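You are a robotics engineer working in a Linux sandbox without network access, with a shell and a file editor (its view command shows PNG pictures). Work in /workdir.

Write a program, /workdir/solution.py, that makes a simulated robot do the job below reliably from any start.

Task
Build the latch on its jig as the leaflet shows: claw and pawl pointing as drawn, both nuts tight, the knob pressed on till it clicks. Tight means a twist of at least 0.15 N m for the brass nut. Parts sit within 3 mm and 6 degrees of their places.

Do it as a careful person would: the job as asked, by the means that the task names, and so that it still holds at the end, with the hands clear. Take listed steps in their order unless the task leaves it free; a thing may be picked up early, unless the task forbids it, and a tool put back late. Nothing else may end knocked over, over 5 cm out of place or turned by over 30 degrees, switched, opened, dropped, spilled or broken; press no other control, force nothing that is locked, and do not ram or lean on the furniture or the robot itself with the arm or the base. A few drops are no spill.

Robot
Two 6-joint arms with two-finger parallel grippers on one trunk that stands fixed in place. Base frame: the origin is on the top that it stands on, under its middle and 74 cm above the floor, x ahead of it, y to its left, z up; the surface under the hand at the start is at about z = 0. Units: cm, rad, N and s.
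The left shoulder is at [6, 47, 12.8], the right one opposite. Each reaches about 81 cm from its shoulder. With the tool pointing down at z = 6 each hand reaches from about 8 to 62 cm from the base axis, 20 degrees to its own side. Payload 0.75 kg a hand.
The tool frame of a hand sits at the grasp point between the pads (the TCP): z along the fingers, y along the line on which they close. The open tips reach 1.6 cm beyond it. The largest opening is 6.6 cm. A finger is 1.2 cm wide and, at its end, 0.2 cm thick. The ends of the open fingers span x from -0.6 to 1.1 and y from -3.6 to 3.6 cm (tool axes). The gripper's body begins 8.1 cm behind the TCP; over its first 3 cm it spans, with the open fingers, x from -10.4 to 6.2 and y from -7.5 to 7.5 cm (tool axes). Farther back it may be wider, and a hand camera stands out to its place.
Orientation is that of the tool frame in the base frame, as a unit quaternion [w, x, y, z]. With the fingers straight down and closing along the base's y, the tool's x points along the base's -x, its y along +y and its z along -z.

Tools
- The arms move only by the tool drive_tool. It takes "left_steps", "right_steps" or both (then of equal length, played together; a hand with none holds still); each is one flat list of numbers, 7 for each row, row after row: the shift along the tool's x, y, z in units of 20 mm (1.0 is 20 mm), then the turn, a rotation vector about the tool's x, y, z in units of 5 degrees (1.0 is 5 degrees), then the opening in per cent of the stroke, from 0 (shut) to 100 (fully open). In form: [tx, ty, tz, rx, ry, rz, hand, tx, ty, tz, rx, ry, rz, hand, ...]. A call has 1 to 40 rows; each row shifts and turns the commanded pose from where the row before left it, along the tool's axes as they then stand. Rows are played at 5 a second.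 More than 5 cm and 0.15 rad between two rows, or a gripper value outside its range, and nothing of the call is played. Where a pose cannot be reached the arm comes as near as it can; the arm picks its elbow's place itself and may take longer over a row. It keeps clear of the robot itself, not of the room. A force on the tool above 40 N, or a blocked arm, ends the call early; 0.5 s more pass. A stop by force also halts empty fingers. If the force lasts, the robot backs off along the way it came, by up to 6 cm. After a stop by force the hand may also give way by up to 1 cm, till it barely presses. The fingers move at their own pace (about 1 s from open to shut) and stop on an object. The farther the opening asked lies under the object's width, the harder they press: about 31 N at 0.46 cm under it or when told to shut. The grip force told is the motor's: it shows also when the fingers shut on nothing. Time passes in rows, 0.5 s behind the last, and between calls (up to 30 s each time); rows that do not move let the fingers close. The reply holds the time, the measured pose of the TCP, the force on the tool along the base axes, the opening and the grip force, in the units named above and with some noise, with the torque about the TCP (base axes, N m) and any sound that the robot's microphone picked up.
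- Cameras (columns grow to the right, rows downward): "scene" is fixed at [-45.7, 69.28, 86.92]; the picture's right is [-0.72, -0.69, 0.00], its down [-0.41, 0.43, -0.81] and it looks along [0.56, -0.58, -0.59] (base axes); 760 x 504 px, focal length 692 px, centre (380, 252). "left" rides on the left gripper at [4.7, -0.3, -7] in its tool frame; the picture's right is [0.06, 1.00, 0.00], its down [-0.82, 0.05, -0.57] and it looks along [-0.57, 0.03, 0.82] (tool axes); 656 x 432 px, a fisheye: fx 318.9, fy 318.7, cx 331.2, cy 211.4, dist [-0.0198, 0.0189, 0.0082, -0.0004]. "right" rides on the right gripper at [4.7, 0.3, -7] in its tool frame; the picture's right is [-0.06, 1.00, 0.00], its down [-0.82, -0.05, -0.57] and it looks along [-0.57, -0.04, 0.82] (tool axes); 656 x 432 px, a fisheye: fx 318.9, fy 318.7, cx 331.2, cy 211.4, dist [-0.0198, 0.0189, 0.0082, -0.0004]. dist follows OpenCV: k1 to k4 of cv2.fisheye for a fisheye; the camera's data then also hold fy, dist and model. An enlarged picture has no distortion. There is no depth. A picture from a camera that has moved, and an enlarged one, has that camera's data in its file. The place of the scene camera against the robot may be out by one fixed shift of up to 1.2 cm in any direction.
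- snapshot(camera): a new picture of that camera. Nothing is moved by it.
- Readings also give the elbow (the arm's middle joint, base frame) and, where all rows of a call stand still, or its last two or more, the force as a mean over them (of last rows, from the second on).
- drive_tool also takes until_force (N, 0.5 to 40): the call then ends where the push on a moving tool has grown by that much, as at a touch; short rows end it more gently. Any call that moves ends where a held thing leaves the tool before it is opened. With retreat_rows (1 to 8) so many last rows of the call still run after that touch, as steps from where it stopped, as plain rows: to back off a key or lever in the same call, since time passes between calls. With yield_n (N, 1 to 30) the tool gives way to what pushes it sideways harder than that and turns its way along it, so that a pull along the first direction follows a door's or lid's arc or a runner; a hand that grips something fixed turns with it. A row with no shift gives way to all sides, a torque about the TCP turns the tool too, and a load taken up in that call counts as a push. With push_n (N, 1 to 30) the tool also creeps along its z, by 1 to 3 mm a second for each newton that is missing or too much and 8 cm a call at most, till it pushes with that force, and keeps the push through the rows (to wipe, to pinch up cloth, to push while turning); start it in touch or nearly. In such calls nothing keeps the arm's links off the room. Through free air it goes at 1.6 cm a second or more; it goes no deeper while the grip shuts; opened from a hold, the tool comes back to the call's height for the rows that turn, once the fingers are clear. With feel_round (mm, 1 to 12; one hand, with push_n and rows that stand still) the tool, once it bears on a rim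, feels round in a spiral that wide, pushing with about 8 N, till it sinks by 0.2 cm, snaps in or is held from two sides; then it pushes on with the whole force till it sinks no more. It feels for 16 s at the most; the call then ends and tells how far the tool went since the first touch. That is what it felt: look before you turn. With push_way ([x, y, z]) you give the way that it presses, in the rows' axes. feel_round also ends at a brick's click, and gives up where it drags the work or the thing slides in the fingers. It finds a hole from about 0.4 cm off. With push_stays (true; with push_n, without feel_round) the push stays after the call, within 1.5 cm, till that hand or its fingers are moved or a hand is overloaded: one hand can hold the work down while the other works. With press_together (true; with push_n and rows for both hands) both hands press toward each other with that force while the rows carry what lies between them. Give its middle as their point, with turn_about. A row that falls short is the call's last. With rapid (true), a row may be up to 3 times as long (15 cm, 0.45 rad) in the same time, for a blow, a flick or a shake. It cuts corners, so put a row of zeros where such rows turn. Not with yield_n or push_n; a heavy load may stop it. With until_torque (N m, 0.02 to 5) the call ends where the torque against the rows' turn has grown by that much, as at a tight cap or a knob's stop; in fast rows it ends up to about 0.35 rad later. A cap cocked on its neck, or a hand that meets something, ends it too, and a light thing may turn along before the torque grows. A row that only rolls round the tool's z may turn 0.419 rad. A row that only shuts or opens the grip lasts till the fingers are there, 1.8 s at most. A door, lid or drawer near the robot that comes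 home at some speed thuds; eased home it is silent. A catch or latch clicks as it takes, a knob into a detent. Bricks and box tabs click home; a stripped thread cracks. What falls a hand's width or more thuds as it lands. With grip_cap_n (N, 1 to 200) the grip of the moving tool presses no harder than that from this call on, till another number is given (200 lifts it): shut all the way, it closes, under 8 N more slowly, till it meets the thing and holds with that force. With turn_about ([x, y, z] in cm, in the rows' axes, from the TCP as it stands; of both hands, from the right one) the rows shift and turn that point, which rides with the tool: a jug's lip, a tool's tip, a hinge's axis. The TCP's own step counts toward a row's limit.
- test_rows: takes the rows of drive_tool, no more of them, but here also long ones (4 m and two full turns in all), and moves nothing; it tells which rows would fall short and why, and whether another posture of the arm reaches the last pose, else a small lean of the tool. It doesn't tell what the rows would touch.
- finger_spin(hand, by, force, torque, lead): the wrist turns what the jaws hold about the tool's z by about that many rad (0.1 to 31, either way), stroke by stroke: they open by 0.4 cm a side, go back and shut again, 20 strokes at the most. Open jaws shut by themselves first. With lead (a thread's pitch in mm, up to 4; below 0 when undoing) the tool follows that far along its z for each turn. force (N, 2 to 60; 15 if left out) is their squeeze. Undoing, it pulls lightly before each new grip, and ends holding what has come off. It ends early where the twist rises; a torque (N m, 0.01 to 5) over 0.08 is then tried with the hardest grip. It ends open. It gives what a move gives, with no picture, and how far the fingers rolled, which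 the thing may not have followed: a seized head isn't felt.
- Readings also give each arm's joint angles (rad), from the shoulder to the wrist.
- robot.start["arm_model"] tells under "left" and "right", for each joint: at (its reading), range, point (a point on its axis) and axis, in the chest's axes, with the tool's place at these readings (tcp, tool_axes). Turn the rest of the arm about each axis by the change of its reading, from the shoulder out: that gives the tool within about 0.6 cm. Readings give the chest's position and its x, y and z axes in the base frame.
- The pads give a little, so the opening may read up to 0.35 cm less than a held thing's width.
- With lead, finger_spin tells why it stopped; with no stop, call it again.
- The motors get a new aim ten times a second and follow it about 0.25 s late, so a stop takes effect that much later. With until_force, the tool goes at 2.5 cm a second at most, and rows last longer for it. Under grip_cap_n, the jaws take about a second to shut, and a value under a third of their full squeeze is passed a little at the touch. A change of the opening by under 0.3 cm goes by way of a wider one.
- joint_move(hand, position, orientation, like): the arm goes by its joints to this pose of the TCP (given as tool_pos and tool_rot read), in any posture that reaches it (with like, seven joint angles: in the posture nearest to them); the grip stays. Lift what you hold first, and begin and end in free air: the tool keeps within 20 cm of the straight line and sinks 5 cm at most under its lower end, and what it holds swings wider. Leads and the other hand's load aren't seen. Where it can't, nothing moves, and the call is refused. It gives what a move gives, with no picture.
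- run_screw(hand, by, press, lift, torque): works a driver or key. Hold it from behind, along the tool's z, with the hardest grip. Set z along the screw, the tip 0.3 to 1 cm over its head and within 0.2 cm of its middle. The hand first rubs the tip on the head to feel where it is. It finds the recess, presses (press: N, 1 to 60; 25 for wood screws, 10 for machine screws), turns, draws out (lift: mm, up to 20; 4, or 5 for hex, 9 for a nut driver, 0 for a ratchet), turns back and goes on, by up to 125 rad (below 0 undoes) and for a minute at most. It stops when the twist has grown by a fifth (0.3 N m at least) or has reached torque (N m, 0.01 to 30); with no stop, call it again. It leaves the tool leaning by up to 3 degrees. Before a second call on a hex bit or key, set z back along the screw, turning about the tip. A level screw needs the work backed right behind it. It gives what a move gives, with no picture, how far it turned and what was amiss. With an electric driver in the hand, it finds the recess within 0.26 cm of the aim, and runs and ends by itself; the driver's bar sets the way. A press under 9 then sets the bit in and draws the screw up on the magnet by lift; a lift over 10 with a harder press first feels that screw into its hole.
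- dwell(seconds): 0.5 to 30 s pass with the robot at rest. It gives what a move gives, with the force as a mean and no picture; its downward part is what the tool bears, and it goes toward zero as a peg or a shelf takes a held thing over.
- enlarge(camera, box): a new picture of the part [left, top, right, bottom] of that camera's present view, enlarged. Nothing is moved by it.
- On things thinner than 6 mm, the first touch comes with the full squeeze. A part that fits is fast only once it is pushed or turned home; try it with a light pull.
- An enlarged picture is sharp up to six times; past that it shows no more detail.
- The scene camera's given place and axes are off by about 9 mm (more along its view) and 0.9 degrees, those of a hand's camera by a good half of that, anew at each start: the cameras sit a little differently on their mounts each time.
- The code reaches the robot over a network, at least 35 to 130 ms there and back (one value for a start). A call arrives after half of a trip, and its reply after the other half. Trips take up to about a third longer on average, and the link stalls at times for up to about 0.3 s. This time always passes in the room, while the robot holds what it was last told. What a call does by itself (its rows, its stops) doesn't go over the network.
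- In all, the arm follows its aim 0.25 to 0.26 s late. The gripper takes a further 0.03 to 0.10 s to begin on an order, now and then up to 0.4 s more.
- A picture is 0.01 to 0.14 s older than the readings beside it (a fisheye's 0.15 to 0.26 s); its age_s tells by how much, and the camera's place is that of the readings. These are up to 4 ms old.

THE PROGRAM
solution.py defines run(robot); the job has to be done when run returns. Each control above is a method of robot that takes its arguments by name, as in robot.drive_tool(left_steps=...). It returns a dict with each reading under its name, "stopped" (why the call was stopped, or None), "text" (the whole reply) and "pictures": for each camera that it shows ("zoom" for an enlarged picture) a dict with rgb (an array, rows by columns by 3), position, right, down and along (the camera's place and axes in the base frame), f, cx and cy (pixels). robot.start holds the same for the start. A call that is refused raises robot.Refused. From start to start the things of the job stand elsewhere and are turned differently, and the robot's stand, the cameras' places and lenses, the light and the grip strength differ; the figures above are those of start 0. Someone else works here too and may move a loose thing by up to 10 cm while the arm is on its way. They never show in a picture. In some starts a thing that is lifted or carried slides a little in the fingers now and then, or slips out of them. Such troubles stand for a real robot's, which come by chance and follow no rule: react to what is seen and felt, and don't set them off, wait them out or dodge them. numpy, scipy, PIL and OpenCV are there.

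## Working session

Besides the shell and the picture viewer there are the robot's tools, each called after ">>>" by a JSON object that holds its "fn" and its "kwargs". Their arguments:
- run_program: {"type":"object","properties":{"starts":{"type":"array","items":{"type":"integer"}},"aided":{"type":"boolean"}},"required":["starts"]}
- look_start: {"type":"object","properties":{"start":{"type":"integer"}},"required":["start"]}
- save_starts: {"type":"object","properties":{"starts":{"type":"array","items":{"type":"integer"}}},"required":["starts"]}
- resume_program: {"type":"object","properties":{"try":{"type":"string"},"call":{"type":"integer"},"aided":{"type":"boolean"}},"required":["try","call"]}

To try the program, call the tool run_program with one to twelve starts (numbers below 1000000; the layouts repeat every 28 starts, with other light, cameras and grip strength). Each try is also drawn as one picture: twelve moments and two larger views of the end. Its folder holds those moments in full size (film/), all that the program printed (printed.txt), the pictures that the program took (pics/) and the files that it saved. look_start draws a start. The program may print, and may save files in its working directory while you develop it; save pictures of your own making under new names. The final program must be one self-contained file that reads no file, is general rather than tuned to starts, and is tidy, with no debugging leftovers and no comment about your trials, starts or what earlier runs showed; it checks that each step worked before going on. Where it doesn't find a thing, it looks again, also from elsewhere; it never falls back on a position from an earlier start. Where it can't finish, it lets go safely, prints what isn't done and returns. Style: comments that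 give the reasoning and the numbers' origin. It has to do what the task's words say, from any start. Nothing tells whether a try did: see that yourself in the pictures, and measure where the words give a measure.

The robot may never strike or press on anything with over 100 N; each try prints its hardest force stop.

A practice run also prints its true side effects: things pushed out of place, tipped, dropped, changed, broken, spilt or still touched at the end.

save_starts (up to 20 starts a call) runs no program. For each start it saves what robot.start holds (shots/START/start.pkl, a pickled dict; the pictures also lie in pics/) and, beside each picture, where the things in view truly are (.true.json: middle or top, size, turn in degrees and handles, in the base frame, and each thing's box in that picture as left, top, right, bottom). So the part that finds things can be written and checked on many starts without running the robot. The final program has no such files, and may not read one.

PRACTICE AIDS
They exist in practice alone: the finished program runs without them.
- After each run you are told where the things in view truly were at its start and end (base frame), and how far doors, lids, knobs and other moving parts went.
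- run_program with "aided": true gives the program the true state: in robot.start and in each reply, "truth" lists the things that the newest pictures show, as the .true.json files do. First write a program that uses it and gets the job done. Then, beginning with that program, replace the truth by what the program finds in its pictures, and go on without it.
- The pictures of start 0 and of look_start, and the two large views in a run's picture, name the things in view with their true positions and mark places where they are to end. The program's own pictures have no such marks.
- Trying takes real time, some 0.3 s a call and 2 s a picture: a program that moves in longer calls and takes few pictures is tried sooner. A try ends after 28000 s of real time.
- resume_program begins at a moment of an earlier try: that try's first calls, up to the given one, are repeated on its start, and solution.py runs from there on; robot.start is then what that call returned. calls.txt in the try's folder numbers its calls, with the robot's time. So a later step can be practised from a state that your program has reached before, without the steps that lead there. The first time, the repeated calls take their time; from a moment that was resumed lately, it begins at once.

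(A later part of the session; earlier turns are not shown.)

```bash
cd /workdir && cat src/e_filter.py src/f_room.py
```

```text
# ----------------------------------------------------------------------------------------------
# What is known. The joints' readings are off by degrees, but steadily so: one Kalman filter holds
# these errors together with the poses of all things, and every picture improves them all.
# ----------------------------------------------------------------------------------------------
# Spread of the joints' offsets (rad), of their give (rad per N m) and of a camera on its mount.
ARM_ERRORS = np.r_[np.radians([0.6, 0.7, 0.7, 2.5, 2.0, 2.0]), 1e-6, 0.002, 0.002, 0.002, 0.002, 1e-6,
                   [6.0] * 3, [0.008] * 3]
ARM_DRIFT = np.r_[np.radians([0.03, 0.03, 0.03, 0.1, 0.1, 0.1]), np.zeros(12)]  # from one posture to a far one


class Thing:
    """`local` is its pose on its holder: a hand, another thing, or None for the table."""

    def __init__(self, kind, shape=None):
        self.kind, self.shape = kind, shape or SHAPES[kind]
        self.dots = self.shape.dots(max(4.0, self.shape.radius() / 12))
        self.holder, self.local = None, np.eye(4)
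        self.propped = False  # it may lie on something else, or lean on it

    @property
    def T(self):
        return self.holder.T @ self.local if self.holder else self.local

    def middle(self):
        return apply(self.T, self.shape.middle())

    def toppled(self):
        return tilt_of(self.T) > 45

    def nudge(self, change):
        self.local = self.local @ untwist(change)


class Filter:
    def __init__(self, arms):
        self.rows, self.P = {}, np.zeros((0, 0))
        self.last_seen_from = {arm: arm.q for arm in arms}
        for arm in arms:
            self.reset(arm, np.diag(ARM_ERRORS ** 2))

    def reset(self, entry, covariance):
        if entry not in self.rows:
            self.rows[entry] = slice(len(self.P), len(self.P) + len(covariance))
            self.P = block_diag(self.P, covariance)
        rows = self.rows[entry]
        self.P[rows], self.P[:, rows] = 0, 0
        self.P[rows, rows] = covariance

    def put(self, thing, holder, local, mm, degrees):
        """Say anew where a thing is on its holder, and how well that is known along the holder's axes."""
        thing.holder, thing.local = holder, local
        self.reset(thing, spread(local, thing.shape.middle(), mm, degrees))

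    def loosen(self, thing, mm, degrees, about=None, axes=None):
        """The thing may have moved on its holder by this much, turning about that point of it."""
        rows, about = self.rows[thing], thing.shape.middle() if about is None else about
        self.P[rows, rows] += spread(thing.local, about, mm, degrees, axes)

    def drift(self, arm, amount):
        rows = self.rows[arm]
        self.P[rows, rows] += np.diag(ARM_DRIFT ** 2) * amount

    def slopes(self, entry):
        """The twist, in the base frame, of a thing or a tool for a unit change of each unknown."""
        J = np.zeros((6, len(self.P)))
        while isinstance(entry, Thing):
            J[:, self.rows[entry]] = adjoint(entry.T)
            entry = entry.holder
        if entry:
            J[:, self.rows[entry]] = np.c_[entry.slopes(), np.zeros((6, 6))]
        return J

    def hand_over(self, thing, holder):
        """The thing stays where it is but goes with another holder from now on."""
        T, F = thing.T, np.eye(len(self.P))
        F[self.rows[thing]] = adjoint(inv(T)) @ (self.slopes(thing) - self.slopes(holder))
        self.P = F @ self.P @ F.T
        thing.holder, thing.local = holder, inv(holder.T) @ T if holder else T

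    def begin_view(self, arm, picture):
        self.drift(arm, min(np.abs(arm.q - self.last_seen_from[arm]).sum(), 1.0))
        self.last_seen_from[arm] = arm.q
        view = View(picture)
        view.T = arm.camera(view.told)
        return view

    def expect(self, arm, view, thing):
        """How the thing's pose in the picture depends on the unknowns, and how uncertain it is."""
        camera = self.slopes(arm)
        camera[:, self.rows[arm].stop - 6:self.rows[arm].stop] = adjoint(view.T)
        J = adjoint(inv(thing.T)) @ (self.slopes(thing) - camera)
        # The readings are steady to 0.1 mm. A size is good to as much and half a pixel, which tells on distance.
        ray = thing.middle() - view.T[:3, 3]
        axes = Rotation.align_vectors([ray], [UP])[0].as_matrix()
        along = 0.1 + math.hypot(0.1, 0.5 / view.scale(thing.middle())) * np.linalg.norm(ray) / thing.shape.radius()
        return J, J @ self.P @ J.T + spread(thing.T, thing.shape.middle(), (0.1, 0.1, along), 0.15, axes)

    def observe(self, arm, view, thing, others=(), least=0.55, stray=None):
        """Find the thing in the picture. If enough of its edges are there, learn from it and say True.

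        It may have strayed by so much (mm, degrees), and has if that fits clearly better.
        """
        others = [other for other in others if other is not thing]
        J, S = self.expect(arm, view, thing)
        trace = locate(view, thing.shape, thing.T, S, others)
        if stray is not None and (trace.support() < 0.9 or surprise(thing.T, trace.body.T, S) > 16):
            wide = S + spread(thing.local, thing.shape.middle(), *stray)
            moved = locate(view, thing.shape, thing.T, wide, others)
            better = moved.support() > trace.support() + 0.04 and surprise(thing.T, moved.body.T, S) > 6
            if moved.support() > least and (better or surprise(thing.T, trace.body.T, S) > 16):
                note('STRAYED', thing.kind, trace.support(), moved.support())
                self.loosen(thing, *stray)
                trace, S = moved, wide
        if trace.support() < least or trace.shown < 0.12 or surprise(thing.T, trace.body.T, S) > 40:
            return False
        # The slopes hold for small changes only, so after a first step the fit is made again from there.
        seen = inv(view.T) @ trace.body.T
        self.correct(self.P @ J.T @ np.linalg.solve(S, twist(inv(thing.T) @ trace.body.T)), arm, view)
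        step = twist(inv(thing.T) @ view.T @ seen)
        if np.linalg.norm(step[:3]) > 0.5:
            J, S = self.expect(arm, view, thing)
            trace = fit(view, Body(thing.shape, view.T @ seen), thing.T, S, others, 4)
            self.correct(self.P @ J.T @ np.linalg.solve(S, twist(inv(thing.T) @ trace.body.T)), arm, view)
            seen = inv(view.T) @ trace.body.T
        trace.body.T = view.T @ seen
        H, PJ = trace.pull(2.5)[0], self.P @ J.T
        self.P -= PJ @ np.linalg.solve(np.eye(6) + H @ S, H) @ PJ.T
        self.P = (self.P + self.P.T) / 2
        return True

    def correct(self, change, arm, view):
        for entry, rows in self.rows.items():
            entry.nudge(change[rows])
        view.T = arm.camera(view.told)


# ----------------------------------------------------------------------------------------------
# Moving and looking about without touching anything.
# ----------------------------------------------------------------------------------------------
MAST = np.array([(0, 0, 35, 62)] + [(0, 0, z, 42) for z in range(90, 700, 40)], float)  # balls


def finger_gap(points, inner, outer):
    """The least distance of balls (in the tool's frame) from fingers that sweep between two openings."""
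    x, y, z, radius = points.T
    back = TIP - z  # the wedges thicken and widen by these slopes towards the palm
    planes = [z - TIP - 0.8, -60 - z, 0.94 * (-1.2 - 0.36 * back - x), 0.97 * (x - 8.8 - 0.3 * back),
              inner / 2 - np.abs(y), 0.92 * (np.abs(y) - outer / 2 - 1.6 - 0.43 * back)]
    return (np.max(planes, axis=0) - radius).min()


class Room:
    """The arms and all things found so far."""

    def __init__(self, robot):
        self.robot = robot
        self.arms = [Arm(robot, 'left'), Arm(robot, 'right')]
        self.filter = Filter(self.arms)
        self.things = []
        self.clearance = 0.0  # added to the margins of a plan; below 0 where a part lies in a tight spot
        self.wall = 590.0  # the arms stay in front of this x, till the leaflet shows where the wall is

    def other(self, arm):
        return self.arms[arm is self.arms[0]]

    def obstacles(self, arm, ignore=(), parked=False):
        """All that this arm must not touch, as balls; the other arm is taken as it stands, or as parked."""
        other = self.other(arm)
        own = np.vstack([other.foot(), other.balls(other.tucked(0) if parked else other.q, STROKE)[0]])
        things = [apply(thing.T, thing.dots) for thing in self.things if thing not in ignore and thing is not arm.load]
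        return np.vstack([MAST, own + [0, 0, 0, 10]] + [np.insert(dots, 3, 0, axis=1) for dots in things])

    def gap(self, arm, q, obstacles, inner, outer):
        """How far the arm stays from everything. The fingers may pass closer than the rest of it."""
        balls, T = arm.balls(q, outer)
        hand, foot = balls[8:], arm.foot()
        body = min((cdist(balls[:, :3], obstacles[:, :3]) - balls[:, 3:] - obstacles[:, 3]).min(),
                   (cdist(hand[:, :3], foot[:, :3]) - hand[:, 3:] - foot[:, 3]).min(),
                   (balls[:, 2] - balls[:, 3]).min(), self.wall - (balls[:, 0] + balls[:, 3]).max())
        folded = cdist(hand[5:8, :3], balls[5:7, :3]).min() - 60  # the cameras against the forearm
        fingers = finger_gap(np.c_[apply(inv(T), obstacles[:, :3]), obstacles[:, 3]], inner, outer)
        return min(body - 3, 3 * folded, fingers)

    def gap_under_way(self, arm, q, obstacles):
        T = arm.pose_at(q)
        gap = min(self.gap(arm, q, obstacles, 0, arm.opening), apply(T, (0, 0, TIP))[2] - 20)
        if arm.load:
            dots = apply(T @ arm.load.local, arm.load.dots)
            gap = min(gap, dots[:, 2].min(), (cdist(dots, obstacles[:, :3]) - obstacles[:, 3]).min())
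        return gap

    def route(self, arm, goal):
        """The most direct way to a posture that keeps 2 cm clear, or as clear as its ends are."""
        obstacles, start = self.obstacles(arm), arm.wanted
        wanted = min([20.0] + [self.gap_under_way(arm, q, obstacles) - 1.5 for q in (start, goal)])

        def detours(q):
            lifted = [arm.joints_for(raised(arm.pose_at(q), mm), slack=0.05) for mm in (30, 70, 130)]
            return [[]] + [[up] for up in lifted if up is not None] + [
                [up for up in lifted[:1] if up is not None] + [arm.tucked(q[0], q[5])]]

        paths = []
        for out, back in itertools.product(detours(start), detours(goal)):
            stops = [start] + out + back[::-1] + [goal]
            paths.append([q for pair in itertools.pairwise(stops) for q in arm.between(*pair)])
        best_gap, best = 0.0, None
        for path in sorted(paths, key=len):
            gap = math.inf
            for a, b in itertools.pairwise([start] + path):
                gap = min(gap, *(self.gap_under_way(arm, q, obstacles) for q in ((a + b) / 2, b)))
                if gap <= min(best_gap, wanted):
                    break
            if gap > wanted:
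                return path
            if gap > best_gap:
                best_gap, best = gap, path
        if best is None:
            raise Trouble(f'the {arm.side} hand has no free way')
        return best

    def travel(self, arm, goal):
        """Go to a posture through free air, with the other arm out of the way."""
        if goal is None:
            raise Trouble(f'the {arm.side} hand cannot reach that far')
        if np.abs(goal - arm.tucked(0)).max() > 0.1:
            self.park(self.other(arm))
        for attempts_left in (2, 1, 0):
            try:
                arm.follow(self.route(arm, goal), rest=2)
                return arm.learn_lag(0.4)
            except Stopped:
                # The joints' friction alone can read as a force, so the move gets another go.
                if not attempts_left:
                    raise

    def park(self, arm):
        arm.unbend()
        if np.abs(arm.wanted - arm.tucked(0)).max() > 0.1:
            self.travel(arm, arm.tucked(0))

    def permitted(self, arm, T):
        """Near its foot and the mast, ask the robot whether the tool may go to T, with 8 mm to spare."""
        for centre, radius in ((arm.shoulder, 280), (np.zeros(3), 200)):
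            towards = (centre - T[:3, 3]) * (1, 1, 0)
            if np.linalg.norm(towards) < radius:
                self.park(self.other(arm))  # or else the robot would count that in
                q = arm.joints_for(shift(*(8 + 5 * self.clearance) * unit(towards)) @ T, slack=0.09)
                return q is not None and arm.allowed(q)
        return True

    # --- Looking

    def viewpoint(self, arm, point, distance, slants=(20, 10, 30, 40), bearings=range(0, 360, 20)):
        """The nearest free posture whose camera looks at the point, slanting from the vertical by so much."""
        obstacles = self.obstacles(arm, parked=True)
        for slant in slants:
            postures = []
            for bearing in bearings:
                camera = shift(*point) @ turn('z', bearing - 90) @ turn('x', 180 + slant) @ shift(0, 0, -distance)
                postures.append(arm.joints_for(camera @ turn('z', 180) @ inv(arm.camera_mount)))
            for q in sorted((q for q in postures if q is not None), key=lambda q: np.linalg.norm(q - arm.wanted)):
                if self.gap_under_way(arm, q, obstacles) > 25:
                    return q
        return None

    def picture(self, arm, point, radius):
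        """An enlarged picture of what lies within that radius of the point."""
        lens, size = arm.lens, np.array(arm.lens['rgb'].shape[1::-1])
        x, y, z = apply(inv(arm.T @ arm.camera_mount @ untwist(arm.errors[12:])), point)
        # In a fisheye the distance from the centre is the focal length times the angle.
        centre = (lens['cx'], lens['cy']) + lens['f'] * math.atan2(math.hypot(x, y), z) * unit(np.array([x, y]))
        half = int(np.clip(lens['f'] * math.atan2(radius, math.hypot(x, y, z)), 55, 190))
        centre = np.clip(centre, half + 1, size - half - 1).astype(int)
        reply = self.robot.enlarge(camera=arm.side, box=np.r_[centre - half, centre + half].tolist())
        return self.filter.begin_view(arm, reply['pictures']['zoom'])

    def in_front(self, arm):
        """All that may hide something in this arm's pictures."""
        return self.things + [Body(fingers_shape(arm.opening, slack=0.7), arm.T)]

    def see(self, arm, view, thing, least=0.55, stray=None):
        return self.filter.observe(arm, view, thing, self.in_front(arm), least, stray)

    def see_fingers(self, arm):
        """The open fingers show how the camera sits on its mount."""
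        fingers = Thing('fingers', fingers_shape(arm.opening))
        self.filter.put(fingers, arm, np.eye(4), 0.2, 0.2)
        return self.filter.observe(arm, self.picture(arm, apply(arm.T, (4, 0, 0)), 50), fingers, least=0.75)
```

```bash
cd /workdir && cat src/g_find.py src/h_plan.py
```

```text
# ----------------------------------------------------------------------------------------------
# Finding the things: patches of the right colour say where to try a shape, its edges say whether it is there.
# ----------------------------------------------------------------------------------------------
class Kind(NamedTuple):
    colour: str
    count: int
    period: float = 360.0  # the turn after which it looks the same; 0 if it is round
    topples: float = 0.0   # a fall may leave it turned over by this much
    propped: bool = False  # it may lie on its rest from the start, or lean on it


KINDS = {  # each before those that it may lie on
    'jig': Kind('grey', 1), 'bracket': Kind('grey', 1, propped=True), 'strap': Kind('blue', 1, 180, propped=True),
    'bracket rest': Kind('grey', 1, 180), 'pawl': Kind('grey', 1, 360, 180), 'claw': Kind('brass', 1, 360, 180),
    'bolt': Kind('grey', 2, 60, 90), 'nut': Kind('brass', 2, 0, 90), 'knob': Kind('red', 1, 0, 90),
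}
TABLE = (20, 640, -620, 520)  # x from, to, y from, to: all of it that the arms can reach
BEHIND_LEAFLET = 200.0  # the leaflet's stand takes up this much of the table, from its foot to the wall


def lying_doubt(thing, mm, degrees):
    """How well a loose thing is known: its place and turn by so much, its height and lean by how it lies."""
    height, lean = (5.0, 6.0) if thing.propped else (0.4, 1.5) if thing.toppled() else (0.1, 0.15)
    return (mm, mm, height), (lean, lean, degrees if KINDS[thing.kind].period or thing.toppled() else 0.1)


def stands_out(kind, thing):
    """Whether a part of this kind would show as a patch of its own if it lay on the thing."""
    if 'rest' in thing.kind:
        return kind == 'bracket' or KINDS[kind].colour != 'grey'
    return thing.kind in KINDS and KINDS[thing.kind].colour != KINDS[kind].colour


def patches(mask):
    """The pixels of each patch in a mask that is more than a speck."""
    _, labels, stats, _ = cv2.connectedComponentsWithStats(cv2.morphologyEx(mask.astype(np.uint8), cv2.MORPH_OPEN, None))
    return [np.argwhere(labels == label)[:, ::-1] for label in np.flatnonzero(stats[1:, cv2.CC_STAT_AREA] > 80) + 1]


def fills(view, body, colour, blind):
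    """Whether the body's visible outline holds its colour, with little more of that round it."""
    scale = view.scale(apply(body.T, body.shape.middle()))
    outline, mask = view.silhouette(body), view.colours()[colour][~blind]
    inside, round_it = outline[~blind], (grown(outline, 4 * scale) & ~grown(outline, 1.5 * scale))[~blind]
    return (inside.sum() > 0.3 * outline.sum() and mask[inside].mean() > 0.5
            and mask[round_it].sum() < 0.3 * round_it.sum())


class Finder(Room):
    def __init__(self, robot):
        super().__init__(robot)
        self.jig = None
        self.upset = set()  # the kinds of which a part has gone astray, and so may lie anyhow

    def known(self, kind):
        return [thing for thing in self.things if thing.kind == kind]

    def missing(self, kinds):
        return [kind for kind in kinds if len(self.known(kind)) < KINDS[kind].count]

    def add(self, kind, T, mm, degrees):
        thing = Thing(kind)
        self.filter.put(thing, None, T, mm, degrees)
        self.things.append(thing)
        return thing

    def blind(self, arm, view, bodies):
        """The pixels that show these bodies, the robot, or nothing of the table."""
        mask = np.zeros(view.size[::-1], np.uint8)
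        other = self.other(arm)
        for ball in np.vstack([MAST, arm.foot(), other.foot(), other.balls(other.q, STROKE)[0]]):
            point = apply(inv(view.T), ball[:3])
            if point[2] > 1.5 * ball[3] and view.inside(view.pixels(point), -600):
                cv2.circle(mask, view.pixels(point).astype(int).tolist(), int(view.f * ball[3] / point[2]), 1, -1)
        x, y, _ = view.on_level(np.indices(view.size).T).transpose(2, 0, 1)
        mask = (mask > 0) | (x < TABLE[0] - 40) | (x > TABLE[1] + 40) | (y < TABLE[2] - 40) | (y > TABLE[3] + 40)
        for foot in self.arms:
            mask |= np.hypot(x - foot.shoulder[0], y - foot.shoulder[1]) < 115
        for body in bodies:
            mask |= grown(view.silhouette(body), 20 if body.shape is SHAPES['leaflet'] else 5)
        return mask

    def try_patch(self, arm, view, thing, pixels, blind):
        """Fit the thing, at its height and as it leans, to a patch; returns its trace if that is convincing."""
        shape, others, middle = thing.shape, self.in_front(arm), thing.middle()
        centre = view.on_level(pixels.mean(0), middle[2])
        period = 360 if thing.toppled() else KINDS[thing.kind].period
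        guesses = [shift(*centre) @ turn('z', angle) @ shift(*-middle) @ thing.T
                   for angle in np.arange(0, period or 1, np.clip(400 / shape.radius(), 5, 15))]
        if not 0.3 < len(pixels) / max(view.silhouette(Body(shape, guesses[0])).sum(), 1) < 3.5:
            return None
        doubt = spread(guesses[0], shape.middle(), (10, 10, 0.01), 1)
        traces = []
        for _, T in likeliest(view, shape, guesses, doubt, 0.7 * shape.radius() * view.scale(centre), others)[:4]:
            # The camera's own place may be out, so even what lies flat gets some freedom.
            mm, degrees = np.hypot(lying_doubt(thing, 3, 4), [[self.unsure(arm)], [self.unsure(arm) / 5]])
            traces.append(fit(view, Body(shape, T), T, spread(T, shape.middle(), mm, degrees), others, 9))
        best = max(traces, key=Trace.support)
        # The less of it there is to see, the better that has to fit.
        convincing = best.shown > 0.45 and best.support() > 0.55 + 0.45 * (1 - best.shown)
        return best if convincing and fills(view, best.body, KINDS[thing.kind].colour, blind) else None

    def identify(self, arm, view, kind, pixels, blind, under):
        """Try a patch for each way that a thing of this kind may lie, on the table or on what is under it."""
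        thing, fits = Thing(kind), []
        thing.propped = KINDS[kind].propped or bool(under)
        lies = [np.eye(4)]
        if kind in self.upset and KINDS[kind].topples:
            lies.append(thing.shape.resting(turn('x', KINDS[kind].topples)))
        top = max((apply(other.T, other.dots)[:, 2].max() for other in under), default=0)
        for lie, level in itertools.product(lies, np.arange(REST_HEIGHT / 2 * KINDS[kind].propped, top + 7, 12)):
            thing.local = raised(lie, level)
            trace = self.try_patch(arm, view, thing, pixels, blind)
            if trace:
                note('patch', kind, tilt_of(lie), level, trace.support(), trace.shown)
                fits.append((trace.support(), trace.body.T))
        if not fits:
            return None
        thing.local = max(fits, key=lambda pair: pair[0])[1]
        if not thing.propped:  # lay it flat, and move it along the camera's ray to the table
            pixel = view.project(thing.middle())
            thing.local = thing.shape.resting(thing.local)
            thing.local = shift(*view.on_level(pixel, thing.middle()[2]) - thing.middle()) @ thing.local
        self.filter.put(thing, None, thing.local, *lying_doubt(thing, 3 + 2 * self.unsure(arm), 3 + self.unsure(arm) / 4))
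        if under:
            self.filter.loosen(thing, top / 4, 0)
        return thing if self.see(arm, view, thing) else None

    def unsure(self, arm):
        """How far (mm) this arm's picture of the table may be out."""
        J = (adjoint(inv(pose(arm.T[:3, 3] * (1, 1, 0)))) @ self.filter.slopes(arm))[:3]
        return math.sqrt(np.trace(J @ self.filter.P @ J.T) / 3)

    def recognise(self, arm, view, kinds):
        """Add the things of these kinds that the picture shows and that are not known yet; returns them."""
        found = []
        for kind in self.missing(kinds):
            bearers = {thing: grown(view.silhouette(thing), 8) for thing in self.things
                       if kind in self.upset and stands_out(kind, thing)}
            blind = self.blind(arm, view, [body for body in self.in_front(arm) if body not in bearers])
            for pixels in patches(view.colours()[KINDS[kind].colour] & ~blind):
                under = [thing for thing, mask in bearers.items() if mask[pixels[:, 1], pixels[:, 0]].any()]
                thing = self.missing([kind]) and self.identify(arm, view, kind, pixels, blind, under)
                if thing:
                    found.append(thing)
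                    self.things.append(thing)
                    if kind == 'strap' and not self.known('strap rest'):  # all but hidden under it
                        self.add('strap rest', shift(*thing.T[:2, 3], 0) @ turn('z', yaw_of(thing.T)), 1, 1)
        return found

    def survey(self, kinds, near, afresh=False):
        """Look over the table, outwards from that point, till these kinds are all there."""
        x0, x1, y0, y1 = TABLE
        cells = np.insert(np.mgrid[x0 + 30:x1 - 50:40, y0 + 50:y1 - 100:40].reshape(2, -1).T, 2, 0.0, axis=1)
        for x, y, radius in [(0, 0, 70)] + [(*arm.shoulder[:2], 120) for arm in self.arms]:
            cells = cells[np.hypot(cells[:, 0] - x, cells[:, 1] - y) > radius]
        for leaflet in self.known('leaflet'):
            x, y, _ = apply(inv(leaflet.T), cells).T
            cells = cells[(np.abs(x) > 220) | (y < -15)]
        while len(cells) and self.missing(kinds):
            distances = cdist(cells, cells)
            best = ((distances < 150).sum(1) - np.linalg.norm(cells - near, axis=1) / 15).argmax()
            unseen = distances[best] > 70
            for arm in self.arms[::1 if cells[best, 1] > -20 else -1]:
                posture = self.viewpoint(arm, cells[best], *((330, (35, 25, 45)) if afresh else (400, (10, 20, 30))))
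                if posture is not None:
                    self.travel(arm, posture)
                    view = self.picture(arm, cells[best], 200)
                    for jig in self.known('jig'):
                        self.see(arm, view, jig)
                    found = self.recognise(arm, view, KINDS if self.known('leaflet') else kinds)
                    # A place counts as seen if a part there would not be cut by the fingers or the picture's rim.
                    margin = 35 * view.scale(cells[best])
                    covered = grown(view.silhouette(Body(fingers_shape(arm.opening), arm.T)), margin)
                    pixels = view.project(cells)
                    x, y = np.clip(pixels, 0, view.size - 1).astype(int).T
                    unseen &= ~view.inside(pixels, margin) | covered[y, x]
                    for thing in found:  # with so many ways to lie, a second and closer look has to agree
                        if thing.kind in self.upset and not self.look_again(thing, lying_doubt(thing, 4, 8)):
                            self.things.remove(thing)
                    break
            cells = cells[unseen]

    def learn_arm(self, arm, jig):
        """Pictures of the jig from three sides tell this arm's errors apart."""
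        x, y, _ = jig.middle() - arm.shoulder
        facing, seen = math.degrees(math.atan2(y, x)), 0
        for distance, side in ((320, 0), (230, -45), (230, 45), (260, 0), (260, -25), (260, 25)):
            posture = self.viewpoint(arm, jig.middle(), distance, (30, 40, 20), facing + side + np.array([-15, 0, 15]))
            if posture is not None:
                self.travel(arm, posture)
                seen += self.see(arm, self.picture(arm, jig.middle(), 100), jig, least=0.65)
            if seen == 3:
                return
        if seen < 2:
            raise Trouble(f'the {arm.side} hand cannot make out the jig')

    def find_leaflet(self, leaflet):
        """The leaflet matters as an obstacle only, so it is fitted on its own, whole in one picture."""
        guess, shape = leaflet.T, leaflet.shape
        doubt = spread(guess, (0, 0, 0), (20, 40, 1), (0.7, 0.7, 3))
        for arm in self.arms[::1 if guess[1, 3] > -30 else -1]:
            posture = self.viewpoint(arm, leaflet.middle(), 400, (55, 45, 65), range(-50, 51, 10))
            if posture is not None:
                self.travel(arm, posture)
                view = self.picture(arm, leaflet.middle(), 300)
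                trace = locate(view, shape, guess, doubt, self.in_front(arm)[-1:])
                if trace.support() > 0.7:
                    leaflet.local = trace.body.T
                    return

    def get_bearings(self):
        for arm in self.arms[::-1]:
            self.park(arm)
            if not self.see_fingers(arm):
                self.travel(arm, arm.tucked(0.4))
                self.see_fingers(arm)
        for afresh in (False, True):
            self.survey(['jig'], near=(330, 0, 0), afresh=afresh)
        if not self.known('jig'):
            raise Trouble('the jig is not to be found')
        self.jig = self.known('jig')[0]
        if not self.known('leaflet'):
            self.add('leaflet', self.jig.T @ shift(0, 125, 0), 1, 1)  # it stands behind the jig
        (leaflet,) = self.known('leaflet')
        self.wall = leaflet.T[0, 3] + BEHIND_LEAFLET
        for arm in self.arms:
            self.learn_arm(arm, self.jig)
        self.find_leaflet(leaflet)
        self.wall = leaflet.T[0, 3] + BEHIND_LEAFLET
        self.find_parts(self.jig.middle())

    def find_parts(self, near):
        for afresh in (False, True):
            self.survey([kind for kind in KINDS if kind != 'bracket rest'], near, afresh)

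    def look_again(self, thing, stray):
        """Look for a thing near its place from other sides; says whether it is there."""
        middle = thing.middle()
        for arm, slants in itertools.product(self.arms[::1 if middle[1] > 0 else -1], ((10, 20), (35, 45, 25))):
            posture = self.viewpoint(arm, middle, 200, slants)
            if posture is not None:
                self.travel(arm, posture)
                view = self.picture(arm, middle, 90)
                self.see(arm, view, self.jig)
                if self.see(arm, view, thing, least=0.65, stray=stray):
                    return True
        return False


# ----------------------------------------------------------------------------------------------
# Choosing a hand and a grip that suit both where a part lies and where it goes.
# ----------------------------------------------------------------------------------------------
STANDOFF = 45.0  # the hand comes in and leaves along its own axis over this distance
SPARE = 12.0     # the fingers open this much wider than the part


class Grip(NamedTuple):
    T: np.ndarray  # the tool's pose in the part's frame
    width: float
    cost: float


class Plan(NamedTuple):
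    cost: float
    arm: Arm
    grip: Grip
    goal: np.ndarray


def pinches(face, low, width, angles, pitches=(0, 10, 20, 30, 40, -10, -20, -30), cost=0):
    """Grips from above a frame of the part, with the fingertips down at that height in it.

    At angle 0 they close along the frame's y. A negative pitch brings the camera down towards the work.
    """
    grips = []
    for angle, pitch in itertools.product(angles, pitches):
        G = turn('z', angle) @ turn('y', pitch) @ DOWN
        x, y, _ = apply(G, (3.8, 0, TIP - 3))  # the middle of the pads' ends
        lowest = apply(G, [(-1.2, 0, TIP), (8.8, 0, TIP)])[:, 2].min()
        lean = pitch / (30 if pitch > 0 else 20)
        grips.append(Grip(face @ shift(-x, -y, low - lowest) @ G, width, cost + lean ** 2))
    return grips


def coaxial(low, width):
    """Grips whose axis is that of a round part, to turn it or to press it."""
    return [Grip(shift(0, 0, low + TIP) @ turn('z', angle) @ DOWN, width, 0.0) for angle in range(0, 360, 15)]


ON_FLANGE = FLANGE @ turn('x', -90) @ shift(-2.5, -1.2, 0)
GRIPS = {  # bracket and strap are taken less deep only where the table is in the way
    'bolt': pinches(np.eye(4), HEAD + 3.5, 10.8, range(0, 360, 15)),
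    'bracket': pinches(ON_FLANGE, 5.5, 2.4, (0, 180)) + pinches(ON_FLANGE, 9.5, 2.4, (0, 180), cost=2),
    'pawl': pinches(shift(-9, 15, 0), 1.2, 20.5, (-54, 126)),
    'claw': pinches(shift(0.5, -22, 0), 1.2, 33.8, (-95.4, 84.6)),
    'strap': pinches(np.eye(4), -2.0, 19.0, (0, 180)) + pinches(np.eye(4), 0.5, 19.0, (0, 180), cost=2),
    'nut': pinches(np.eye(4), 3.0, 20.5, range(0, 360, 15)),
    'knob': pinches(np.eye(4), 14.0, 18.0, range(0, 360, 15)),
}
FITTING_GRIPS = GRIPS | {'nut': coaxial(2.5, 20.5)}
# These would not fit in on the jig, but they may free a lever that lies awkwardly.
GRIPS['pawl'] = GRIPS['pawl'] + pinches(shift(15, 1, 0), 1.2, 18.0, (0, 180))
GRIPS['claw'] = GRIPS['claw'] + pinches(shift(2, -3.6, 0), 1.2, 23.7, (0, 180))
# How high over its place a part is before it can be moved sideways, and the fingers once they have left it.
RISE = {'bolt': 35.0, 'bracket': 39.0, 'pawl': 36.0, 'claw': 36.0, 'strap': 28.0, 'nut': 22.0, 'knob': 22.0}
# Where a toppled part can be pinched: a point of it, the angle (any, if it is round) and the width.
CROSSWISE = {
    'bolt': [((0, 0, 16), None, 10.8), ((0, 0, 4), None, 21.9)],
    'nut': [((0, 0, 8), None, 20.5)], 'knob': [((0, 0, 19.5), None, 18.2)],
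    'pawl': [((15, 1, 4.2), 0, 18.0), ((-9, 15, 4.2), -54, 20.5)],
    'claw': [((0.5, -22, 4.2), 84.6, 33.8), ((2, -3.6, 4.2), 0, 23.7)],
}
STEEP = (40, -50)  # the hand can lean this far, either way, with its fingertips at the table
# A toppled part may be let go leaning so far, well short of its balance: it then falls the right way up.
LEANS = {'bolt': (11, 20), 'nut': (0, 10, 20), 'knob': (4, 12), 'pawl': (60, 65, 70), 'claw': (65, 70, 75)}


def twins(kind, step=15):
    """The turns about its own axis that leave a part as it was."""
    return np.arange(0, 360, KINDS[kind].period or step)


def lying_at(thing, T, spot, angles=range(0, 360, 45)):
    """Poses of the thing, leaning as at T and turned by these angles, on the table at that spot."""
    centred = shift(*-apply(T, thing.shape.middle()) * (1, 1, 0)) @ thing.shape.grounded(T)
    return [shift(*spot) @ turn('z', angle) @ centred for angle in angles]


def crosswise_grips(thing, pinch, pitches):
    """Grips from above for a toppled part, as deep as what it lies on allows."""
    point, angle, width = pinch
    if angle is None:
        angle = math.degrees(math.atan2(thing.T[2, 1], thing.T[2, 0]))
    frame = shift(*point) @ turn('z', angle)
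    x, y, z, height = (thing.shape.grounded(thing.T) @ frame)[2]
    low = max(-5.5, 1.2 + abs(y) * (width + SPARE) / 2 - height)
    grips = pinches(frame @ turn('y', math.degrees(math.atan2(x, z))), low, width, (0, 180), pitches)
    return [grip for grip in grips  # those for which no wider piece of the part is in the way
            if finger_gap(np.insert(apply(inv(grip.T), thing.dots), 3, 0, axis=1), width + 3, width + SPARE) > 0]


class Planner(Finder):
    def effort(self, arm, T, grip, obstacles, rise, least=0.0):
        """How awkward it is to hold a part that is at T, to lift it and to leave it; inf if that cannot be."""
        tool, postures = T @ grip.T, []
        tips = [(x, y * (grip.width + SPARE) / 2, TIP) for x in (-1.2, 8.8) for y in (-1, 1)]
        if apply(tool, tips)[:, 2].min() < least - 1:
            return math.inf
        for P in (raised(tool, rise), tool @ shift(0, 0, -rise), tool):
            postures.append(arm.joints_for(P, slack=-least / 30))
            if postures[-1] is None:
                return math.inf
        obstacles = obstacles[np.linalg.norm(obstacles[:, :3] - tool[:3, 3], axis=1) < 350]
        gap = min(self.gap(arm, q, obstacles, grip.width, grip.width + SPARE) for q in postures)
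        if gap < least or np.abs(np.diff(postures, axis=0)).max() > 1:
            return math.inf
        to_limits = np.minimum(postures - LOWEST, HIGHEST - postures).min(0)
        stretch = np.interp(postures[-1][2], (0.5, 0.8, 1.2), (2.0, 0.4, 0))  # a stretched arm sags and sticks more
        setbacks = sum(2 * math.exp(-(np.linalg.norm(postures[-1] - q) / 0.4) ** 2) for q in arm.setbacks)
        return 3 / (gap - least + 1) + 8 * (np.maximum(0.3 - to_limits, 0) ** 2).sum() + stretch + setbacks

    def plan(self, thing, T, goals, grips, arms=None):
        """The best way to take the thing from T to one of the goals, which are (cost, pose) pairs, or None."""
        best = Plan(math.inf, None, None, None)
        for arm in arms or self.arms:
            obstacles = self.obstacles(arm, ignore=[thing], parked=True)
            for grip in sorted(grips, key=lambda grip: grip.cost):
                if grip.cost >= best.cost:
                    break
                pick = grip.cost + self.effort(arm, T, grip, obstacles, STANDOFF, self.clearance)
                for cost, goal in goals:
                    if pick + cost < best.cost:
                        cost += pick + self.effort(arm, goal, grip, obstacles, RISE[thing.kind], self.clearance)
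                        tools = [P @ grip.T @ shift(0, 0, -back) for P in (T, goal) for back in (0, STANDOFF)]
                        if cost < best.cost and all(self.permitted(arm, tool) for tool in tools):
                            best = Plan(cost, arm, grip, goal)
        return best if best.arm else None

    def free_spots(self, thing):
        """Places for the thing's middle with room for the fingers round it, the handiest for both arms first."""
        spots = np.insert(np.mgrid[130:460:25, -300:301:25].reshape(2, -1).T, 2, 0.0, axis=1)
        balls = np.vstack([self.obstacles(arm, ignore=[thing], parked=True) for arm in self.arms])
        balls = balls[balls[:, 2] - balls[:, 3] < 60]
        room = (cdist(spots[:, :2], balls[:, :2]) - balls[:, 3]).min(1) - thing.shape.radius()
        for jig in self.known('jig'):
            room[np.linalg.norm(spots - jig.T[:3, 3], axis=1) < 90] = 0
        reach = cdist(spots, [arm.shoulder for arm in self.arms]).max(1)
        order = np.argsort(reach - 4 * np.minimum(room, 45))
        return spots[order][room[order] > 15]

    def plan_to_table(self, thing, stops, grips):
        """The best move to one of the three handiest places that will do; stops(place) gives its goals."""
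        plans = (self.plan(thing, thing.T, stops(spot), grips) for spot in self.free_spots(thing)[:90:3])
        return min(itertools.islice(filter(None, plans), 3), key=lambda plan: plan.cost, default=None)

    def plan_relay(self, thing, goals):
        """A first move to a free place on the table, from where the thing can be taken to one of the goals."""
        def stops(spot):
            poses = lying_at(thing, np.eye(4), spot, np.arange(0, KINDS[thing.kind].period or 1, 45))
            onward = [(self.plan(thing, T, goals, FITTING_GRIPS[thing.kind]), T) for T in poses]
            return [(plan.cost, T @ turn('z', angle)) for plan, T in onward if plan for angle in twins(thing.kind, 60)]

        return self.plan_to_table(thing, stops, GRIPS[thing.kind])

    def plan_righting(self, thing):
        """A move that turns a toppled part up: the hand takes it leaning one way and leaves it leaning the other.

        If it does not lie suitably for that, a move that lays it so.
        """
        def upright(grips, spot):
            leaning = [(lean, untwist(np.r_[0, 0, 0, way * math.radians(lean) * grips[0].T[:3, 1]]))
                       for lean in LEANS[thing.kind] for way in (1, -1)]
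            return [(lean / 10, goal) for lean, T in leaning for goal in lying_at(thing, T, spot, range(0, 360, 30))]

        def suitable(spot):
            poses = lying_at(thing, thing.shape.resting(thing.T), spot, range(0, 360, 30))
            onward = [(self.plan(thing, T, upright(steep[0], spot), steep[0]), T) for T in poses]
            return [(plan.cost, T) for plan, T in onward if plan]

        steep = list(filter(None, (crosswise_grips(thing, pinch, STEEP) for pinch in CROSSWISE[thing.kind])))
        for grips in steep:
            plan = self.plan_to_table(thing, functools.partial(upright, grips), grips)
            if plan:
                return plan
        grips = [grip for pinch in CROSSWISE[thing.kind] for grip in crosswise_grips(thing, pinch, range(-40, 41, 10))]
        return self.plan_to_table(thing, suitable, grips) if steep else None
```

```bash
cd /workdir && cat src/i_hands.py
```

```text
# ----------------------------------------------------------------------------------------------
# Taking parts up and setting them down.
# ----------------------------------------------------------------------------------------------
FINGERTIPS = [(3.8, y, TIP) for y in (-15, 15)]
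SLIDE = (4, 1, 7), (4, 12, 4)  # how a part can stray between the pads (mm and degrees, in the tool's axes)
ASKEW = (3, 3, 7), (8, 8, 10)  # how a part may lie on the jig if it has not gone home
SWUNG = (2, 2, 0.2), (0.2, 0.2, 10)  # how a lever may have moved on its bolt


def apart(A, B, points):
    """How far each of these points of a body lies, at pose A, from where it lies at pose B."""
    return apply(A, points) - apply(B, points)


class Hands(Planner):
    def look(self, arm, thing, around=(), stray=None):
        """One picture of the thing and of what is around it; says whether the thing was made out."""
        view = self.picture(arm, thing.middle(), max(thing.shape.radius() + 25, 75 * bool(around)))
        for other in around:
            self.see(arm, view, other, least=0.6)
        return self.see(arm, view, thing, least=0.6, stray=stray)

    @staticmethod
    def creep(arm, T, distances, away=UP):
        """Near a pose by way of these distances from it, correcting the aim at each; False if held back.

        Friction swallows a small step back, but joints that keep turning one way follow any correction.
        """
        for mm in distances:
            arm.follow(arm.line(shift(*mm * away) @ T, 4), rest=1)
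            note('creep', mm, apart(arm.T, shift(*mm * away) @ T, FINGERTIPS).mean(0))
            if apart(arm.T, shift(*mm * away) @ T, FINGERTIPS).mean(0) @ away > 3.5 and arm.force @ away > 6:
                return False
            arm.learn_lag(0.5)
        return True

    def refind(self, arm, thing):
        """Look at a part that lies loose, allowing that it has been moved a little."""
        self.filter.loosen(thing, *lying_doubt(thing, 2, 3))
        if not self.look(arm, thing, stray=ASKEW if thing.holder else lying_doubt(thing, 6, 8)):
            raise Missing(thing)

    def take_hold(self, thing, arm, grip):
        before = thing.T
        self.travel(arm, arm.joints_for(thing.T @ grip.T @ shift(0, 0, -STANDOFF), slack=0.05))
        arm.set_opening(grip.width + SPARE)
        self.refind(arm, thing)
        note('refound', np.abs(apart(thing.T @ grip.T, before @ grip.T, FINGERTIPS)).max())
        if self.effort(arm, thing.T, grip, self.obstacles(arm, ignore=[thing]), STANDOFF, least=-1.5) == math.inf:
            raise Trouble(f'the {thing.kind} needs another grip')
        away = -(thing.T @ grip.T)[:3, 2]
        # The last look is from just over the part, so that the arm's errors have no way left to change.
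        self.creep(arm, thing.T @ grip.T, (28, 20), away)
        self.filter.loosen(thing, 0.2, 0.3)
        if not self.look(arm, thing, stray=lying_doubt(thing, 4, 6)):
            raise Missing(thing)
        if not self.creep(arm, thing.T @ grip.T, (13, 8, 4), away):
            raise Trouble(f'the fingers are held back over the {thing.kind}')
        arm.follow(arm.line(thing.T @ grip.T, 2), rest=1)
        arm.set_opening(0)
        note('grip', thing.kind, arm.opening, grip.width, twist(inv(thing.T @ grip.T) @ arm.T))
        if not max(grip.width - 4, 1) < arm.opening < grip.width + 3:
            arm.set_opening(grip.width + SPARE)
            raise Trouble(f'the fingers did not close well on the {thing.kind}')
        self.filter.hand_over(thing, arm)
        arm.load = thing
        self.filter.loosen(thing, (0.4, 1.0, 0.4), 2.0)

    def pick(self, thing, arm, grip):
        self.take_hold(thing, arm, grip)
        arm.follow(arm.line(raised(arm.T, STANDOFF), 6), rest=2)
        self.check_load(arm)

    def sees_load(self, arm, around=(), touched=False):
        """See how the part sits in the fingers. It may slide at any time, and a touch swings it between the pads."""
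        thing = arm.load
        before = thing.local
        pinch = apply(inv(thing.local), (3.8, 0, TIP - 3))
        self.filter.loosen(thing, 0.5 if touched else 0.15, (0.5, 4.0 if touched else 0.7, 0.5), pinch)
        if thing.kind == 'bolt':  # its shank is round, so little keeps it from turning between the pads
            self.filter.loosen(thing, 0, (0, 0, 6), axes=thing.local[:3, :3])
        seen = self.look(arm, thing, around, SLIDE) or self.look(arm, thing, stray=1.8 * np.array(SLIDE))
        note('load', thing.kind, arm.opening, apart(thing.local, before, thing.shape.middle()), np.degrees(twist(thing.local @ inv(before))[3:]))
        return seen

    def check_load(self, arm, around=(), touched=False):
        if not self.sees_load(arm, around, touched):
            raise Trouble(f'the {arm.load.kind} cannot be made out in the hand')

    def let_go(self, arm, holder, spare=SPARE):
        thing, arm.load = arm.load, None
        self.filter.hand_over(thing, holder)
        arm.set_opening(arm.opening + 1 + spare)

    @staticmethod
    def back_out(arm, mm):
        arm.follow(arm.line(arm.T @ shift(0, 0, -mm), 6), rest=2)

    def set_down(self, arm, T):
        """Put what the hand holds on the table at T. It goes down till it touches, wherever it sits in the fingers."""
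        thing = arm.load
        self.travel(arm, arm.joints_for(raised(T, 35) @ inv(thing.local), slack=0.09))
        heights = (14, 8, 4) if self.sees_load(arm) else range(28, 0, -4)
        if self.creep(arm, T @ inv(thing.local), heights):
            arm.follow(arm.line(raised(T, -0.5) @ inv(thing.local), 2), rest=2)
        self.let_go(arm, None)
        thing.local, thing.propped = thing.shape.resting(T), KINDS[thing.kind].propped
        tumble = np.linalg.norm(apart(thing.local, T, thing.shape.middle()))
        self.filter.put(thing, None, thing.local, *lying_doubt(thing, 3 + tumble / 4, 4 + tumble / 3))
        self.back_out(arm, RISE[thing.kind])
        stray = lying_doubt(thing, 6, 8)
        if not ((tumble < 5 and self.look(arm, thing, stray=stray)) or self.look_again(thing, stray)):
            raise Missing(thing)

    def put_away(self, arm):
        """Set down what the hand holds, flat if this grip allows it, on the handiest free place within reach."""
        thing, obstacles = arm.load, self.obstacles(arm, parked=True)
        grip = Grip(inv(thing.local), arm.opening, 0.0)
        for lie, spot in itertools.product((thing.shape.resting(thing.T), thing.T), self.free_spots(thing)):
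            efforts = [(self.effort(arm, raised(T, 3), grip, obstacles, STANDOFF), T) for T in lying_at(thing, lie, spot)]
            effort, T = min(efforts, key=lambda pair: pair[0])
            if effort < 3 and self.permitted(arm, T @ grip.T):
                return self.set_down(arm, T)
        raise Trouble(f'there is no place for the {thing.kind}')
```

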